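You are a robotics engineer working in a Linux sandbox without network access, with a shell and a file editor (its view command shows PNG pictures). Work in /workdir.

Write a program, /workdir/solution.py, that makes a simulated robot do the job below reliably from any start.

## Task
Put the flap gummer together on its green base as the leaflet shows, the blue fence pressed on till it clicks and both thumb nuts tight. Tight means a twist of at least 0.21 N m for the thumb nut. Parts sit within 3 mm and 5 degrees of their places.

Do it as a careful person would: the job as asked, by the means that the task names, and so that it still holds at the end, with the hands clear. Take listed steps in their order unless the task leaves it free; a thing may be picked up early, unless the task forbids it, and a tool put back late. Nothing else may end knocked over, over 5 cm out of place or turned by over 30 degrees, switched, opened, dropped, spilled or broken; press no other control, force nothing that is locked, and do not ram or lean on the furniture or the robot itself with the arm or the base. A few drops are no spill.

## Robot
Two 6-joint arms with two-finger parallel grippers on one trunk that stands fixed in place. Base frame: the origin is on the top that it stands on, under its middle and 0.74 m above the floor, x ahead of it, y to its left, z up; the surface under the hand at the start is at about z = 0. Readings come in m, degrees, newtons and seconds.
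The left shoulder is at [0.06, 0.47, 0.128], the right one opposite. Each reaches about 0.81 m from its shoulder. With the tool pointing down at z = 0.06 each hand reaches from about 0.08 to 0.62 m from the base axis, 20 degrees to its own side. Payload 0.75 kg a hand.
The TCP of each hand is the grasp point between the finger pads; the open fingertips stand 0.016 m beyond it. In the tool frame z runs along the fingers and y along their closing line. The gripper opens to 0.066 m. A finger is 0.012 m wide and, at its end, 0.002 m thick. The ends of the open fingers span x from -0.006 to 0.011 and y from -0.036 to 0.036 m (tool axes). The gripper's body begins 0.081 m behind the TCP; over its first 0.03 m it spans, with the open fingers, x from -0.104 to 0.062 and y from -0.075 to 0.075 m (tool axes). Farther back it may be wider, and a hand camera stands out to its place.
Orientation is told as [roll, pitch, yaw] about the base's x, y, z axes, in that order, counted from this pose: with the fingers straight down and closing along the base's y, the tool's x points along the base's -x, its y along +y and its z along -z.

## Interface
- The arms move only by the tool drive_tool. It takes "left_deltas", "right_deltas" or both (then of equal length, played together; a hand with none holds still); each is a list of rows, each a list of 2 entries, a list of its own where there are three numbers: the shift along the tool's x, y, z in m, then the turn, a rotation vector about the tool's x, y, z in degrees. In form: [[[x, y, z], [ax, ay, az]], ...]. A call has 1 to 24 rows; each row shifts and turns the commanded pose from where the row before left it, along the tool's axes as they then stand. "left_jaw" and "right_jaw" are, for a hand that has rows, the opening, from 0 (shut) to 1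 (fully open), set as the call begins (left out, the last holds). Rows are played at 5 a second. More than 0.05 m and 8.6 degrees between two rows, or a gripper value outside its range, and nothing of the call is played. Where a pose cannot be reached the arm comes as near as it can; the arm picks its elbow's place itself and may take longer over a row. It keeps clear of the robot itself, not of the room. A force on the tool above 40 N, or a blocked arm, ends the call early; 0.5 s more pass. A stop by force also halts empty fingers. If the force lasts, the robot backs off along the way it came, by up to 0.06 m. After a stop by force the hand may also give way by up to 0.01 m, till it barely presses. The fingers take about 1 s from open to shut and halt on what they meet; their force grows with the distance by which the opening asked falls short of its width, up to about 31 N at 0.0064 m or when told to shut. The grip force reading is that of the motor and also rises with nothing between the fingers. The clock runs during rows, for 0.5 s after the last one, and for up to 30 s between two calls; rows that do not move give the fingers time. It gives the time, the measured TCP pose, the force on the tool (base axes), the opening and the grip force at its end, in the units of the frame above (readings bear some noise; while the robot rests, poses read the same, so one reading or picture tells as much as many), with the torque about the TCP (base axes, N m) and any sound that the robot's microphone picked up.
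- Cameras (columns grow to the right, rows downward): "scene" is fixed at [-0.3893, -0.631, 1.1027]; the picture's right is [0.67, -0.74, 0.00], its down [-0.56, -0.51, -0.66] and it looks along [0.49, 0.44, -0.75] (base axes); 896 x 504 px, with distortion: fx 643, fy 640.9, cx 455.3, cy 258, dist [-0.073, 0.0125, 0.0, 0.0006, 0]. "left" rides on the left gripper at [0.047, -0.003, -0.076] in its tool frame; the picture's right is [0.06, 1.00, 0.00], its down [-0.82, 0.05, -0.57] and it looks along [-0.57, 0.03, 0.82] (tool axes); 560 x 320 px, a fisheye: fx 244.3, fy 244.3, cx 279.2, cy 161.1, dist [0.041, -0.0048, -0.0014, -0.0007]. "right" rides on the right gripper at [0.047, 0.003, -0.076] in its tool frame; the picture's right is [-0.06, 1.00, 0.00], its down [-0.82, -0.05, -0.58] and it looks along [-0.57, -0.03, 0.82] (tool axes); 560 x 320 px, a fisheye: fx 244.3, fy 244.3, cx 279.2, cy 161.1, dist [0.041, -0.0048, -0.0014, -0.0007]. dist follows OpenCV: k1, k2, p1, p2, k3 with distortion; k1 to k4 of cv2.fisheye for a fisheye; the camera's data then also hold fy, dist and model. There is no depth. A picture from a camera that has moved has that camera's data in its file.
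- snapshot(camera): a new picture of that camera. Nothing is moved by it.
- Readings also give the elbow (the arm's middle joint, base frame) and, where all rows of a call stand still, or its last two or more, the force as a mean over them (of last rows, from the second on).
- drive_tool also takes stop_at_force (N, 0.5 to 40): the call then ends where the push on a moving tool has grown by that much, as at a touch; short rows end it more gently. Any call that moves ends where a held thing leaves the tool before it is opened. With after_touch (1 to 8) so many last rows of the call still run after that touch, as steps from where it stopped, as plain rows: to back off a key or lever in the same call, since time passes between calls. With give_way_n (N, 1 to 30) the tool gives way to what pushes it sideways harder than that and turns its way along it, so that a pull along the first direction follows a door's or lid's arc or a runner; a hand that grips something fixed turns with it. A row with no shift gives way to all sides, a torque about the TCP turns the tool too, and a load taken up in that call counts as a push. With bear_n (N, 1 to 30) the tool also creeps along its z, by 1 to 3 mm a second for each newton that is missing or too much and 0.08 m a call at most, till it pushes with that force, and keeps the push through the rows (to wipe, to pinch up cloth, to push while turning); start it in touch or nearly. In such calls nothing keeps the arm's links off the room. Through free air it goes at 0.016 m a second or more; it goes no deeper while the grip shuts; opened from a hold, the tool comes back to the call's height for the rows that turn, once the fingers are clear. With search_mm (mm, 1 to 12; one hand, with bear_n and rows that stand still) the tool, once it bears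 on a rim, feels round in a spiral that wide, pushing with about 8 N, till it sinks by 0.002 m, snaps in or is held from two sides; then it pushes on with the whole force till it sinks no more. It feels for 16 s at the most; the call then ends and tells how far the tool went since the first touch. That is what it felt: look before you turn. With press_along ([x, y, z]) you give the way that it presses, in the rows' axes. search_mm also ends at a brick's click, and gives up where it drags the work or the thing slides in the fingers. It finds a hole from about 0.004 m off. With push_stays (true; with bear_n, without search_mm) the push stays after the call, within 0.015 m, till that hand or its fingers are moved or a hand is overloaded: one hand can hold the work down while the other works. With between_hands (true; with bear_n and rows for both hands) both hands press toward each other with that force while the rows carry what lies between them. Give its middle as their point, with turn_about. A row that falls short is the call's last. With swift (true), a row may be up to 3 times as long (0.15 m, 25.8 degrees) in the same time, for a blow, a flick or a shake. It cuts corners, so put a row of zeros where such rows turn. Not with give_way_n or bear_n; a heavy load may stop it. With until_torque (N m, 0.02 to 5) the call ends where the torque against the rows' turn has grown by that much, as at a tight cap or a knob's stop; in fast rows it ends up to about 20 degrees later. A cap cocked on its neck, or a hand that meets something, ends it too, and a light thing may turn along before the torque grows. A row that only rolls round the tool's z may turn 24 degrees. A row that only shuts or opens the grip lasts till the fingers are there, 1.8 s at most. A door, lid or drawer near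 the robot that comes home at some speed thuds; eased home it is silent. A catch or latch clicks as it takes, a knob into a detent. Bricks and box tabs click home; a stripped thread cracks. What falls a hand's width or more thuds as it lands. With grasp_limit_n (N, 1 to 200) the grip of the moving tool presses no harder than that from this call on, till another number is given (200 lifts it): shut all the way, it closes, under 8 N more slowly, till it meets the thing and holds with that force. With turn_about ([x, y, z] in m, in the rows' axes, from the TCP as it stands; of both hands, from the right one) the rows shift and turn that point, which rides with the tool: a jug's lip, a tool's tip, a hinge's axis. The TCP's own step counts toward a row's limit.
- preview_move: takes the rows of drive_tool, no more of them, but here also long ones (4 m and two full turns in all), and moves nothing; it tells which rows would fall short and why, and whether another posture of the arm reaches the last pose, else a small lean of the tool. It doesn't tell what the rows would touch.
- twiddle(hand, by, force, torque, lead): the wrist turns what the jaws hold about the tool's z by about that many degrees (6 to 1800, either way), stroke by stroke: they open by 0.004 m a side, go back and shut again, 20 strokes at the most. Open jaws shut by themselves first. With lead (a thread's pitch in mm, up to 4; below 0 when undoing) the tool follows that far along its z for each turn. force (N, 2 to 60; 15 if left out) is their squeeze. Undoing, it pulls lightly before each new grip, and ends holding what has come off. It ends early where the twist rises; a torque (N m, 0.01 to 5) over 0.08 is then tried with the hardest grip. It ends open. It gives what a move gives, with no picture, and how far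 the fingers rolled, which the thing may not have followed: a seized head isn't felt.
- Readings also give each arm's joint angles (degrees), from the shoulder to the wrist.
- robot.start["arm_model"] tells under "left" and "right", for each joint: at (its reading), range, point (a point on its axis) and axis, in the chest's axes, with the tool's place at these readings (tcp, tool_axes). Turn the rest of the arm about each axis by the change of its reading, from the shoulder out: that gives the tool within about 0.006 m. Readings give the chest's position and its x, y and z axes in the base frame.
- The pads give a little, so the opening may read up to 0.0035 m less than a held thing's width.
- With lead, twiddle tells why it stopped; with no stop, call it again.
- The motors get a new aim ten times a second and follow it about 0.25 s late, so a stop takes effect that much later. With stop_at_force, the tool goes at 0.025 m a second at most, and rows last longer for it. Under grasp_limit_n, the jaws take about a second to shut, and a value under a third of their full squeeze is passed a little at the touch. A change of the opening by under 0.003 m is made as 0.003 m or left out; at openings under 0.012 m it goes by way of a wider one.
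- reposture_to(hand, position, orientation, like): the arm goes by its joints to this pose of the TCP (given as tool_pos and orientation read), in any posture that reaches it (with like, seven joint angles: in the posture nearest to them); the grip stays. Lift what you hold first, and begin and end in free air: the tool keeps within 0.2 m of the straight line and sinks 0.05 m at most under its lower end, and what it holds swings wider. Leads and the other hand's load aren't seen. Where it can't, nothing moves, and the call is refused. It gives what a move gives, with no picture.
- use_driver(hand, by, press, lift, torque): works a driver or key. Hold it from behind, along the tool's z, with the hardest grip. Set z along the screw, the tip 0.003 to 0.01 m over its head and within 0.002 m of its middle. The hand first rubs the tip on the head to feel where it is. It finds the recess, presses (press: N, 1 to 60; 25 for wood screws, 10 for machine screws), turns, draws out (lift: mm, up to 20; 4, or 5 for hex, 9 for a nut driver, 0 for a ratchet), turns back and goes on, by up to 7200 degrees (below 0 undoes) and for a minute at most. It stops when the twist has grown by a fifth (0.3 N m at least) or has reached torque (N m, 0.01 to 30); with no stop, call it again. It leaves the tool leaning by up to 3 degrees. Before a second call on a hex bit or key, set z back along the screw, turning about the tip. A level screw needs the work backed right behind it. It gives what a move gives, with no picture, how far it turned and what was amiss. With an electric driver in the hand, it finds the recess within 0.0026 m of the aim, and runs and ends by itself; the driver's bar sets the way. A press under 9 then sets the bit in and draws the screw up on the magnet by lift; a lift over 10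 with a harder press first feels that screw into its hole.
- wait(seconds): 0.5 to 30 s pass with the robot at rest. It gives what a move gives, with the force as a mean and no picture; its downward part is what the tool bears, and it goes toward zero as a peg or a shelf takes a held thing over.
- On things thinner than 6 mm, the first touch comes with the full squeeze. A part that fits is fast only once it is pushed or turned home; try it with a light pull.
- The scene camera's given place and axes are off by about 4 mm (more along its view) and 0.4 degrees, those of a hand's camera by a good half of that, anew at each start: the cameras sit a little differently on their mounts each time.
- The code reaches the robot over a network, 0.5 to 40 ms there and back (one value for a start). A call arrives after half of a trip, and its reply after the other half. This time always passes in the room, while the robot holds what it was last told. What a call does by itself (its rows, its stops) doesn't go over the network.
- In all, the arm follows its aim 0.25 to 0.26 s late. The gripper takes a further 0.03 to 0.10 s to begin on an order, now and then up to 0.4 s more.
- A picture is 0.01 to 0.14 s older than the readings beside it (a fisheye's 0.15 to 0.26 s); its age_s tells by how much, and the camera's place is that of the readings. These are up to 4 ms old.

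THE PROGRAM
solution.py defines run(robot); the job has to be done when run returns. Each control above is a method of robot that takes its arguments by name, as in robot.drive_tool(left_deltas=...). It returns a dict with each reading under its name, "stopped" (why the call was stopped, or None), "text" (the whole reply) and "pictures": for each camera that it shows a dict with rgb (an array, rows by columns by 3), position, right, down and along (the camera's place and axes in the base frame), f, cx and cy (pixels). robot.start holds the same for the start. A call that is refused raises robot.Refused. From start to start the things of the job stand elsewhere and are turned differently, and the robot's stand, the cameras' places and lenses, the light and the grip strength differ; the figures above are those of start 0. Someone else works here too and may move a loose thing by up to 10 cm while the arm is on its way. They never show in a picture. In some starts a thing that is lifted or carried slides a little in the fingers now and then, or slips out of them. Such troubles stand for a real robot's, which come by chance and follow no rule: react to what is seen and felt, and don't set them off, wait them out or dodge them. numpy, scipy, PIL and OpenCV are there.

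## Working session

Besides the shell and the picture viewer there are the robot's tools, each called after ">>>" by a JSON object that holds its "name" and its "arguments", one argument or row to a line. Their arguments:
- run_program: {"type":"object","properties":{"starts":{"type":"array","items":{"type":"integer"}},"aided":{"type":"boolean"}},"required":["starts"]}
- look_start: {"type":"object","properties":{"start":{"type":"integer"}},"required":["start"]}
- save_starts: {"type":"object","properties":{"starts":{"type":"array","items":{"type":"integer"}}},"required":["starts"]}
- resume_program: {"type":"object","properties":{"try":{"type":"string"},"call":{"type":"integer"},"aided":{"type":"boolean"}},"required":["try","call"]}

Start 0 reads:
t: 0.0
left_tool_pos: [0.3409, 0.0929, 0.2654]
left_orientation: [1.1, 0.8, -0.4]
left_contact_force: [0.5, 0.3, 1.0]
left_wrist_torque: [0.01, 0.02, 0.04]
left_width: 0.0659
left_grasp_force: 0.0
left_joint angles: [53.3, 27.5, 0.0, 43.4, 0.0, 110.5, 52.9]
left_elbow: [0.1739, 0.317, 0.3668]
right_tool_pos: [0.3103, -0.1678, 0.2666]
right_orientation: [-0.9, 0.9, 0.3]
right_contact_force: [0.2, -0.4, 0.1]
right_wrist_torque: [-0.04, 0.02, 0.02]
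right_width: 0.0659
right_grasp_force: 0.0
right_joint angles: [50.3, 8.1, 0.0, 72.4, 0.1, 100.8, 50.0]
right_elbow: [0.125, -0.3921, 0.4171]
chest position: [0.0, -0.0, 0.1279]
chest axes: [[1.0, 0.0, 0.0], [0.0, 1.0, 0.0], [0.0, 0.0, 1.0]]
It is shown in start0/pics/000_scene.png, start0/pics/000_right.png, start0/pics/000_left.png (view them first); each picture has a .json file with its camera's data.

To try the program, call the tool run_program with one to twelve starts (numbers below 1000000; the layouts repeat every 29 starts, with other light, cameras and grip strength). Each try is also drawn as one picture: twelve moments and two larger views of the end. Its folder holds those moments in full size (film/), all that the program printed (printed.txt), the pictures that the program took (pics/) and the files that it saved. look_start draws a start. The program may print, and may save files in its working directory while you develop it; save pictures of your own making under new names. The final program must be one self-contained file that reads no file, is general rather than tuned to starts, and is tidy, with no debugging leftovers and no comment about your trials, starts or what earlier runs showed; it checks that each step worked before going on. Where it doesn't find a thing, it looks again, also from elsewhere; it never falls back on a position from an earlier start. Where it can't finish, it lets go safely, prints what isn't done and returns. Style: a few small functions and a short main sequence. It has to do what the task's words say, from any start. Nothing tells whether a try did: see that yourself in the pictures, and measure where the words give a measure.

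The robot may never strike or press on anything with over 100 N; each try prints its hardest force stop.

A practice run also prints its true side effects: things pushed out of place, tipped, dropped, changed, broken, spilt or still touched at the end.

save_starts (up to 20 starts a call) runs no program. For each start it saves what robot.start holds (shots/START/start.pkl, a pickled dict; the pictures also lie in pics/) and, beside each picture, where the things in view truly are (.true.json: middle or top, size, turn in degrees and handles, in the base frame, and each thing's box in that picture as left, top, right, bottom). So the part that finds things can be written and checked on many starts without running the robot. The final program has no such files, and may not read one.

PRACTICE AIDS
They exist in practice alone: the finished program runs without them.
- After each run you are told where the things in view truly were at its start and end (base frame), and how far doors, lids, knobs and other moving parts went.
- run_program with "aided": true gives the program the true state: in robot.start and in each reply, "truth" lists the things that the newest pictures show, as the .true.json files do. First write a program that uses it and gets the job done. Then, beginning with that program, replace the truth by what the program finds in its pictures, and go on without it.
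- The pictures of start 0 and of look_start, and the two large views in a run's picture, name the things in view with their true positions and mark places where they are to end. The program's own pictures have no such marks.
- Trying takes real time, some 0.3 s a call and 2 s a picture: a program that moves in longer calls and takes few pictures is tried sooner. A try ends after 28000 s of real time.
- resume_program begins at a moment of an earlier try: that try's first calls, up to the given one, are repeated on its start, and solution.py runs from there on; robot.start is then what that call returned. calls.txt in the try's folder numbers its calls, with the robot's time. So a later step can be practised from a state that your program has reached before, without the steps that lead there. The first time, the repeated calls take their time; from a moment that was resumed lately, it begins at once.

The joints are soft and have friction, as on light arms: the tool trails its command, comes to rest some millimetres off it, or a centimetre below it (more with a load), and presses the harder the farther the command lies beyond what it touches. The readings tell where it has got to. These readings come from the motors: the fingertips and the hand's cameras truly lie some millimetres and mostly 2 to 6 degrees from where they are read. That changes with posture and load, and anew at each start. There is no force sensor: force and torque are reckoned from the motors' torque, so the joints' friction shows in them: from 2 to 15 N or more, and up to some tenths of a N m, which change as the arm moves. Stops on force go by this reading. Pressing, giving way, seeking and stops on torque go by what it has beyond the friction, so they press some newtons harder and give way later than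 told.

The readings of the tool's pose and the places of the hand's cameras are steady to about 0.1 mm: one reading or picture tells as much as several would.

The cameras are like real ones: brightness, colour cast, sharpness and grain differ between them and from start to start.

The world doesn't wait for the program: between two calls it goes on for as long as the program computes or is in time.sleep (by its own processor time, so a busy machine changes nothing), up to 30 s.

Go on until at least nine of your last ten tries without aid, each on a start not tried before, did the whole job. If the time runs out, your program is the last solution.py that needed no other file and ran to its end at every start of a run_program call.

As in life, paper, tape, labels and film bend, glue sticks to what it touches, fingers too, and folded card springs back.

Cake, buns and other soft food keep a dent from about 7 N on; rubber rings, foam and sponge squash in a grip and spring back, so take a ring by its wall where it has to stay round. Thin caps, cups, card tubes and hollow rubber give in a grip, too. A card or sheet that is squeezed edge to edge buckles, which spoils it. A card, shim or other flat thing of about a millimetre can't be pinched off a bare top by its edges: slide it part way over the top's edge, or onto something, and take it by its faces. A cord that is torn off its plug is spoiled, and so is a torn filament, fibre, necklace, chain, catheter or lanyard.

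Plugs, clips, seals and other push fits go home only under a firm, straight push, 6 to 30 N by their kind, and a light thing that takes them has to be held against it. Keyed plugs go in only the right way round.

```bash
cd /workdir; ls -laR . | head -50; cat start0/pics/*.json; nproc; free -g; python3 -V
```

```text
.:
total 16
drwxr-xr-x  4 agent agent 4096 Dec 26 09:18 .
drwxr-xr-x 22 root  root  4096 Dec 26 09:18 ..
drwxr-xr-x  2 agent agent 4096 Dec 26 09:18 pics
drwxr-xr-x  3 agent agent 4096 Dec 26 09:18 start0

./pics:
total 8
drwxr-xr-x 2 agent agent 4096 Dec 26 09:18 .
drwxr-xr-x 4 agent agent 4096 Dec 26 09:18 ..

./start0:
total 12
drwxr-xr-x 3 agent agent 4096 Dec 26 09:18 .
drwxr-xr-x 4 agent agent 4096 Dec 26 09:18 ..
drwxr-xr-x 2 agent agent 4096 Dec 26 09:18 pics

./start0/pics:
total 1164
drwxr-xr-x 2 agent agent   4096 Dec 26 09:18 .
drwxr-xr-x 3 agent agent   4096 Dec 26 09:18 ..
-rw-r--r-- 1 agent agent    274 Jan  1  1970 000_left.json
-rw-r--r-- 1 agent agent 246600 Jan  1  1970 000_left.png
-rw-r--r-- 1 agent agent    278 Jan  1  1970 000_right.json
-rw-r--r-- 1 agent agent 282493 Jan  1  1970 000_right.png
-rw-r--r-- 1 agent agent    272 Jan  1  1970 000_scene.json
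-rw-r--r-- 1 agent agent 638975 Jan  1  1970 000_scene.png
{"position": [0.2952, 0.089, 0.3418], "right": [-0.0522, 0.9984, 0.0191], "down": [0.8244, 0.0324, 0.5651], "along": [0.5635, 0.0453, -0.8248], "f": 244.3, "cx": 279.2, "cy": 161.1, "fy": 244.3, "dist": [0.041, -0.0048, -0.0014, -0.0007], "model": "fisheye", "age_s": 0.221}{"position": [0.2645, -0.1637, 0.3425], "right": [0.0554, 0.9983, -0.0172], "down": [0.8248, -0.0361, 0.5643], "along": [0.5626, -0.0455, -0.8254], "f": 244.3, "cx": 279.2, "cy": 161.1, "fy": 244.3, "dist": [0.041, -0.0048, -0.0014, -0.0007], "model": "fisheye", "age_s": 0.206}{"position": [-0.3893, -0.631, 1.1027], "right": [0.6711, -0.7414, 0.0], "down": [-0.5581, -0.5053, -0.6582], "along": [0.4879, 0.4417, -0.7529], "f": 643.0, "cx": 455.3, "cy": 258.0, "fy": 640.9, "dist": [-0.073, 0.0125, 0.0, 0.0006, 0], "model": "radial", "age_s": 0.03}2
               total        used        free      shared  buff/cache   available
Mem:               3           0           3           0           0           3
Swap:              0           0           0
Python 3.13.15
```

View /workdir/start0/pics/000_scene.png

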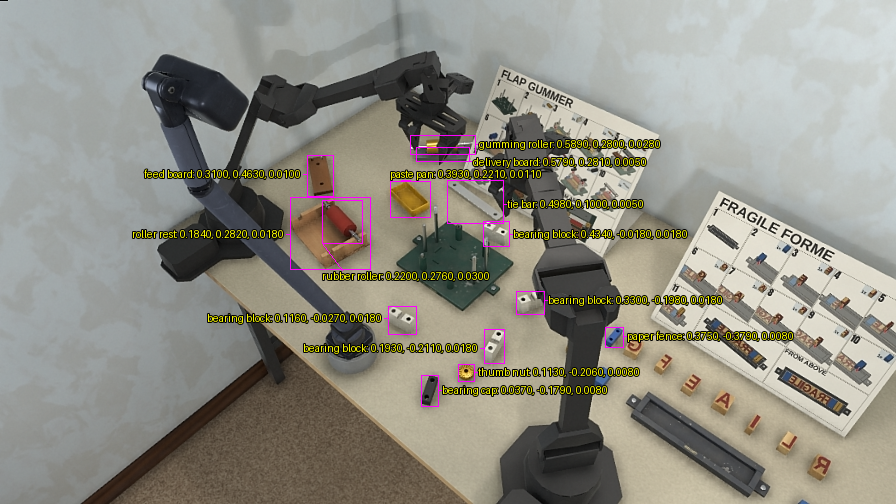

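View /workdir/start0/pics/000_right.png

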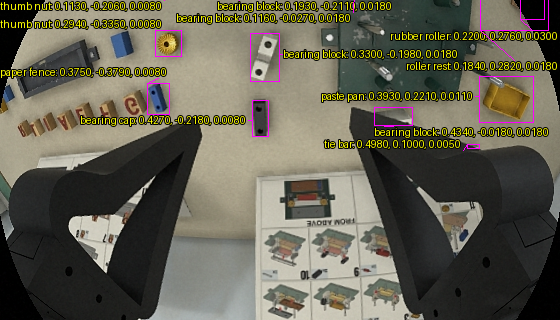

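View /workdir/start0/pics/000_left.png

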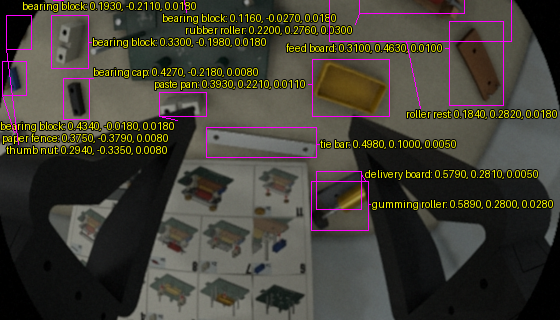

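>>> {"name": "save_starts", "arguments": {
  "starts": [0,1,2,3,4,5,6,7,8,9,10,11,12,13,14,15,16,17,18,19]
}}

```text
shots/0: start.pkl, pics/000_scene.true.json, pics/000_right.true.json, pics/000_left.true.json
shots/1: start.pkl, pics/000_scene.true.json, pics/000_right.true.json, pics/000_left.true.json
shots/2: start.pkl, pics/000_scene.true.json, pics/000_right.true.json, pics/000_left.true.json
shots/3: start.pkl, pics/000_scene.true.json, pics/000_right.true.json, pics/000_left.true.json
shots/4: start.pkl, pics/000_scene.true.json, pics/000_right.true.json, pics/000_left.true.json
shots/5: start.pkl, pics/000_scene.true.json, pics/000_right.true.json, pics/000_left.true.json
shots/6: start.pkl, pics/000_scene.true.json, pics/000_right.true.json, pics/000_left.true.json
shots/7: start.pkl, pics/000_scene.true.json, pics/000_right.true.json, pics/000_left.true.json
shots/8: start.pkl, pics/000_scene.true.json, pics/000_right.true.json, pics/000_left.true.json
shots/9: start.pkl, pics/000_scene.true.json, pics/000_right.true.json, pics/000_left.true.json
shots/10: start.pkl, pics/000_scene.true.json, pics/000_right.true.json, pics/000_left.true.json
shots/11: start.pkl, pics/000_scene.true.json, pics/000_right.true.json, pics/000_left.true.json
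shots/12: start.pkl, pics/000_scene.true.json, pics/000_right.true.json, pics/000_left.true.json
shots/13: start.pkl, pics/000_scene.true.json, pics/000_right.true.json, pics/000_left.true.json
shots/14: start.pkl, pics/000_scene.true.json, pics/000_right.true.json, pics/000_left.true.json
shots/15: start.pkl, pics/000_scene.true.json, pics/000_right.true.json, pics/000_left.true.json
shots/16: start.pkl, pics/000_scene.true.json, pics/000_right.true.json, pics/000_left.true.json
shots/17: start.pkl, pics/000_scene.true.json, pics/000_right.true.json, pics/000_left.true.json
shots/18: start.pkl, pics/000_scene.true.json, pics/000_right.true.json, pics/000_left.true.json
shots/19: start.pkl, pics/000_scene.true.json, pics/000_right.true.json, pics/000_left.true.json
```

>>> {"name": "look_start", "arguments": {
  "start": 1
}}

```text
t: 0.0
left_tool_pos: [0.2937, 0.1987, 0.2675]
left_orientation: [0.9, 0.7, -0.1]
left_contact_force: [0.7, -0.1, -0.2]
left_wrist_torque: [0.0, 0.0, -0.03]
left_width: 0.0661
left_grasp_force: 0.1
left_joint angles: [49.3, 1.0, 0.0, 81.3, 0.0, 98.9, 49.1]
left_elbow: [0.102, 0.4211, 0.4272]
right_tool_pos: [0.3957, -0.4683, 0.2616]
right_orientation: [-0.1, 1.2, 0.1]
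right_contact_force: [-0.3, 0.1, 0.2]
right_wrist_torque: [-0.02, -0.03, -0.02]
right_width: 0.0661
right_grasp_force: 0.1
right_joint angles: [0.3, -3.5, 0.0, 87.7, -0.1, 97.0, 0.2]
right_elbow: [0.1011, -0.47, 0.4311]
chest position: [-0.0002, 0.0001, 0.1281]
chest axes: [[1.0, 0.0, 0.0], [0.0, 1.0, 0.0], [0.0, 0.0, 1.0]]
pictures: runs/002_start1/pics/000_scene.png, runs/002_start1/pics/000_right.png, runs/002_start1/pics/000_left.png
```

```bash
cd /workdir; ls shots/0 shots/0/pics; cat shots/0/pics/000_scene.true.json; echo; python3 -c "
import pickle
d=pickle.load(open('shots/0/start.pkl','rb'))
for k,v in d.items():
    if k=='pictures':
        for c,p in v.items(): print(c,{a:(b if a!='rgb' else b.shape) for a,b in p.items()})
    else: print(k,repr(v))
"; pip list 2>/dev/null
```

```text
shots/0:
pics
start.pkl

shots/0/pics:
000_left.json
000_left.png
000_left.true.json
000_right.json
000_right.png
000_right.true.json
000_scene.json
000_scene.png
000_scene.true.json
{"time_s": 0.0, "things": [{"name": "paste pan", "centre": [0.393, 0.221, 0.011], "size": [0.1, 0.052, 0.022], "yaw": -101.0, "tilt": 0, "foot_top_z": [0.0, 0.022], "box": [390, 181, 430, 217]}, {"name": "bearing block", "centre": [0.193, -0.211, 0.018], "size": [0.018, 0.056, 0.036], "yaw": -76.0, "tilt": 0, "foot_top_z": [0.0, 0.037], "box": [484, 329, 504, 363]}, {"name": "bearing block", "centre": [0.434, -0.018, 0.018], "size": [0.018, 0.056, 0.036], "yaw": -172.0, "tilt": 0, "foot_top_z": [0.0, 0.037], "box": [483, 221, 509, 246]}, {"name": "bearing block", "centre": [0.116, -0.027, 0.018], "size": [0.018, 0.056, 0.036], "yaw": -172.0, "tilt": 0, "foot_top_z": [0.0, 0.037], "box": [388, 306, 416, 334]}, {"name": "bearing block", "centre": [0.33, -0.198, 0.018], "size": [0.018, 0.056, 0.036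], "yaw": 66.0, "tilt": 0, "foot_top_z": [0.0, 0.037], "box": [516, 291, 544, 314]}, {"name": "gumming roller", "centre": [0.589, 0.28, 0.028], "size": [0.183, 0.042, 0.042], "yaw": -42.0, "tilt": 0, "foot_top_z": [0.007, 0.049], "box": [410, 135, 475, 154]}, {"name": "rubber roller", "centre": [0.22, 0.276, 0.03], "size": [0.166, 0.036, 0.036], "yaw": -100.0, "tilt": 8, "foot_top_z": [0.01, 0.05], "box": [322, 200, 362, 243]}, {"name": "feed board", "centre": [0.31, 0.463, 0.01], "size": [0.14, 0.048, 0.02], "yaw": -124.0, "tilt": 0, "foot_top_z": [0.0, 0.02], "box": [307, 155, 333, 196]}, {"name": "delivery board", "centre": [0.579, 0.281, 0.005], "size": [0.14, 0.048, 0.01], "yaw": -50.0, "tilt": 0, "foot_top_z": [0.0, 0.01], "box": [416, 147, 469, 161]}, {"name": "bearing cap", "centre": [0.427, -0.218, 0.008], "size": [0.018, 0.056, 0.016], "yaw": 86.0, "tilt": 0, "foot_top_z": [0.0, 0.016]}, {"name": "bearing cap", "centre": [0.037, -0.179, 0.008], "size": [0.018, 0.056, 0.016], "yaw": -64.0, "tilt": 0, "foot_top_z": [0.0, 0.016], "box": [421, 375, 438, 406]}, {"name": "tie bar", "centre": [0.498, 0.1, 0.005], "size": [0.176, 0.024, 0.01], "yaw": -96.0, "tilt": 0, "foot_top_z": [0.0, 0.01], "box": [447, 180, 503, 223]}, {"name": "paper fence", "centre": [0.375, -0.379, 0.008], "size": [0.014, 0.044, 0.016], "yaw": -90.0, "tilt": 0, "foot_top_z": [0.0, 0.016], "box": [605, 327, 623, 347]}, {"name": "thumb nut", "centre": [0.113, -0.206, 0.008], "size": [0.031, 0.031, 0.015], "yaw": 162.0, "tilt": 0, "foot_top_z": [0.0, 0.015], "box": [458, 364, 474, 381]}, {"name": "thumb nut", "centre": [0.294, -0.335, 0.008], "size": [0.031, 0.031, 0.015], "yaw": -180.0, "tilt": 0, "foot_top_z": [0.0, 0.015]}, {"name": "roller rest", "centre": [0.184, 0.282, 0.018], "size": [0.164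, 0.12, 0.035], "yaw": -100.0, "tilt": 0, "foot_top_z": [0.0, 0.035], "box": [290, 197, 370, 269]}]}
stopped None
text 't: 0.0\nleft_tool_pos: [0.3409, 0.0929, 0.2654]\nleft_orientation: [1.1, 0.8, -0.4]\nleft_contact_force: [0.5, 0.3, 1.0]\nleft_wrist_torque: [0.01, 0.02, 0.04]\nleft_width: 0.0659\nleft_grasp_force: 0.0\nleft_joint angles: [53.3, 27.5, 0.0, 43.4, 0.0, 110.5, 52.9]\nleft_elbow: [0.1739, 0.317, 0.3668]\nright_tool_pos: [0.3103, -0.1678, 0.2666]\nright_orientation: [-0.9, 0.9, 0.3]\nright_contact_force: [0.2, -0.4, 0.1]\nright_wrist_torque: [-0.04, 0.02, 0.02]\nright_width: 0.0659\nright_grasp_force: 0.0\nright_joint angles: [50.3, 8.1, 0.0, 72.4, 0.1, 100.8, 50.0]\nright_elbow: [0.125, -0.3921, 0.4171]\nchest position: [0.0, -0.0, 0.1279]\nchest axes: [[1.0, 0.0, 0.0], [0.0, 1.0, 0.0], [0.0, 0.0, 1.0]]'
t 0.0
left_tool_pos [0.3409, 0.0929, 0.2654]
left_orientation [1.1, 0.8, -0.4]
left_contact_force [0.5, 0.3, 1.0]
left_wrist_torque [0.01, 0.02, 0.04]
left_width 0.0659
left_grasp_force 0.0
left_joint angles [53.3, 27.5, 0.0, 43.4, 0.0, 110.5, 52.9]
left_elbow [0.1739, 0.317, 0.3668]
right_tool_pos [0.3103, -0.1678, 0.2666]
right_orientation [-0.9, 0.9, 0.3]
right_contact_force [0.2, -0.4, 0.1]
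right_wrist_torque [-0.04, 0.02, 0.02]
right_width 0.0659
right_grasp_force 0.0
right_joint angles [50.3, 8.1, 0.0, 72.4, 0.1, 100.8, 50.0]
right_elbow [0.125, -0.3921, 0.4171]
chest position [0.0, -0.0, 0.1279]
chest axes [[1.0, 0.0, 0.0], [0.0, 1.0, 0.0], [0.0, 0.0, 1.0]]
scene {'position': array([-0.3893, -0.631 ,  1.1027]), 'right': array([ 0.6711, -0.7414,  0.    ]), 'down': array([-0.5581, -0.5053, -0.6582]), 'along': array([ 0.4879,  0.4417, -0.7529]), 'f': 643.0, 'cx': 455.3, 'cy': 258.0, 'fy': 640.9, 'dist': array([-0.073 ,  0.0125,  0.    ,  0.0006,  0.    ]), 'model': 'radial', 'age_s': 0.03, 'rgb': (504, 896, 3)}
right {'position': array([ 0.2645, -0.1637,  0.3425]), 'right': array([ 0.0554,  0.9983, -0.0172]), 'down': array([ 0.8248, -0.0361,  0.5643]), 'along': array([ 0.5626, -0.0455, -0.8254]), 'f': 244.3, 'cx': 279.2, 'cy': 161.1, 'fy': 244.3, 'dist': array([ 0.041 , -0.0048, -0.0014, -0.0007]), 'model': 'fisheye', 'age_s': 0.206, 'rgb': (320, 560, 3)}
left {'position': array([0.2952, 0.089 , 0.3418]), 'right': array([-0.0522,  0.9984,  0.0191]), 'down': array([0.8244, 0.0324, 0.5651]), 'along': array([ 0.5635,  0.0453, -0.8248]), 'f': 244.3, 'cx': 279.2, 'cy': 161.1, 'fy': 244.3, 'dist': array([ 0.041 , -0.0048, -0.0014, -0.0007]), 'model': 'fisheye', 'age_s': 0.221, 'rgb': (320, 560, 3)}
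arm_model {'left': {'at': [53.3, 27.5, 0.0, 43.36, 0.05, 110.51, 52.88], 'range': [[-175.0, 175.0], [-104.0, 70.0], [0.0, 0.0], [2.0, 178.0], [-175.0, 175.0], [-105.0, 126.0], [-175.0, 175.0]], 'point': [[0.06, 0.47, -0.048], [0.06, 0.47, 0.0], [0.06, 0.47, 0.0], [0.1744, 0.3166, 0.2386], [0.2873, 0.1651, 0.3042], [0.3437, 0.0893, 0.337], [0.3422, 0.0913, 0.2323]], 'axis': [[0.0, 0.0, -1.0], [0.8018, 0.5976, 0.0], [0.0, 0.0, 0.0], [0.8018, 0.5976, 0.0], [-0.5646, 0.7575, -0.3278], [0.8019, 0.5974, -0.0008], [0.015, -0.0188, 0.9997]], 'slides': [False, False, False, False, False, False, False], 'tcp': [0.3408, 0.0931, 0.1373], 'tool_axes': [[-0.9999, 0.0067, 0.0143], [0.007, 0.9998, 0.0187], [-0.0142, 0.0188, -0.9997]]}, 'right': {'at': [50.31, 8.09, 0.0, 72.41, 0.1, 100.79, 49.97], 'range': [[-175.0, 175.0], [-104.0, 70.0], [0.0, 0.0], [2.0, 178.0], [-175.0, 175.0], [-105.0, 126.0], [-175.0, 175.0]], 'point': [[0.06, -0.47, -0.048], [0.06, -0.47, 0.0], [0.06, -0.47, 0.0], [0.1246, -0.3922, 0.2887], [0.2506, -0.2404, 0.3217], [0.3136, -0.1645, 0.3382], [0.3119, -0.1662, 0.2335]], 'axis': [[0.0, 0.0, 1.0], [-0.7695, 0.6386, 0.0], [0.0, 0.0, 0.0], [-0.7695, 0.6386, 0.0], [0.6299, 0.7589, 0.1652], [-0.7697, 0.6384, 0.0018], [-0.0156, -0.016, -0.9997]], 'slides': [False, False, False, False, False, False, False], 'tcp': [0.3105, -0.1677, 0.1385], 'tool_axes': [[-0.9999, -0.0052, 0.0149], [-0.0055, 0.9999, -0.016], [-0.0148, -0.016, -0.9998]]}}
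```

View /workdir/runs/002_start1/pics/000_scene.png

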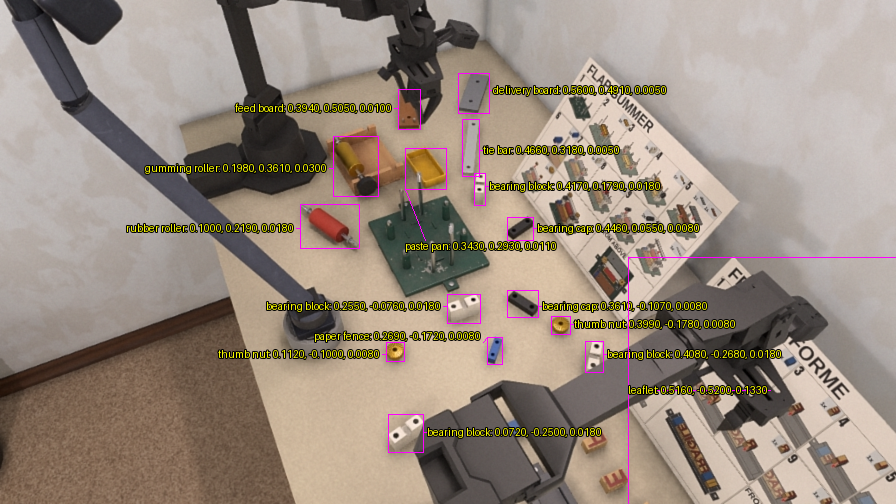

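>>> {"name": "save_starts", "arguments": {
  "starts": [20,21,22,23,24,25,26,27,28]
}}

```text
shots/20: start.pkl, pics/000_scene.true.json, pics/000_right.true.json, pics/000_left.true.json
shots/21: start.pkl, pics/000_scene.true.json, pics/000_right.true.json, pics/000_left.true.json
shots/22: start.pkl, pics/000_scene.true.json, pics/000_right.true.json, pics/000_left.true.json
shots/23: start.pkl, pics/000_scene.true.json, pics/000_right.true.json, pics/000_left.true.json
shots/24: start.pkl, pics/000_scene.true.json, pics/000_right.true.json, pics/000_left.true.json
shots/25: start.pkl, pics/000_scene.true.json, pics/000_right.true.json, pics/000_left.true.json
shots/26: start.pkl, pics/000_scene.true.json, pics/000_right.true.json, pics/000_left.true.json
shots/27: start.pkl, pics/000_scene.true.json, pics/000_right.true.json, pics/000_left.true.json
shots/28: start.pkl, pics/000_scene.true.json, pics/000_right.true.json, pics/000_left.true.json
```

```bash
cd /workdir; mkdir -p v; python3 -c "
import cv2,numpy as np
for k in range(0,29,6):
    ims=[cv2.imread(f'shots/{s}/pics/000_scene.png') for s in range(k,min(k+6,29))]
    for i,im in enumerate(ims): cv2.putText(im,str(k+i),(10,30),0,1,(0,0,255),2)
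    while len(ims)<6: ims.append(np.zeros_like(ims[0]))
    cv2.imwrite(f'v/m{k}.png',np.vstack([np.hstack(ims[i:i+2]) for i in (0,2,4)]))
"
```

```text
(no output)
```

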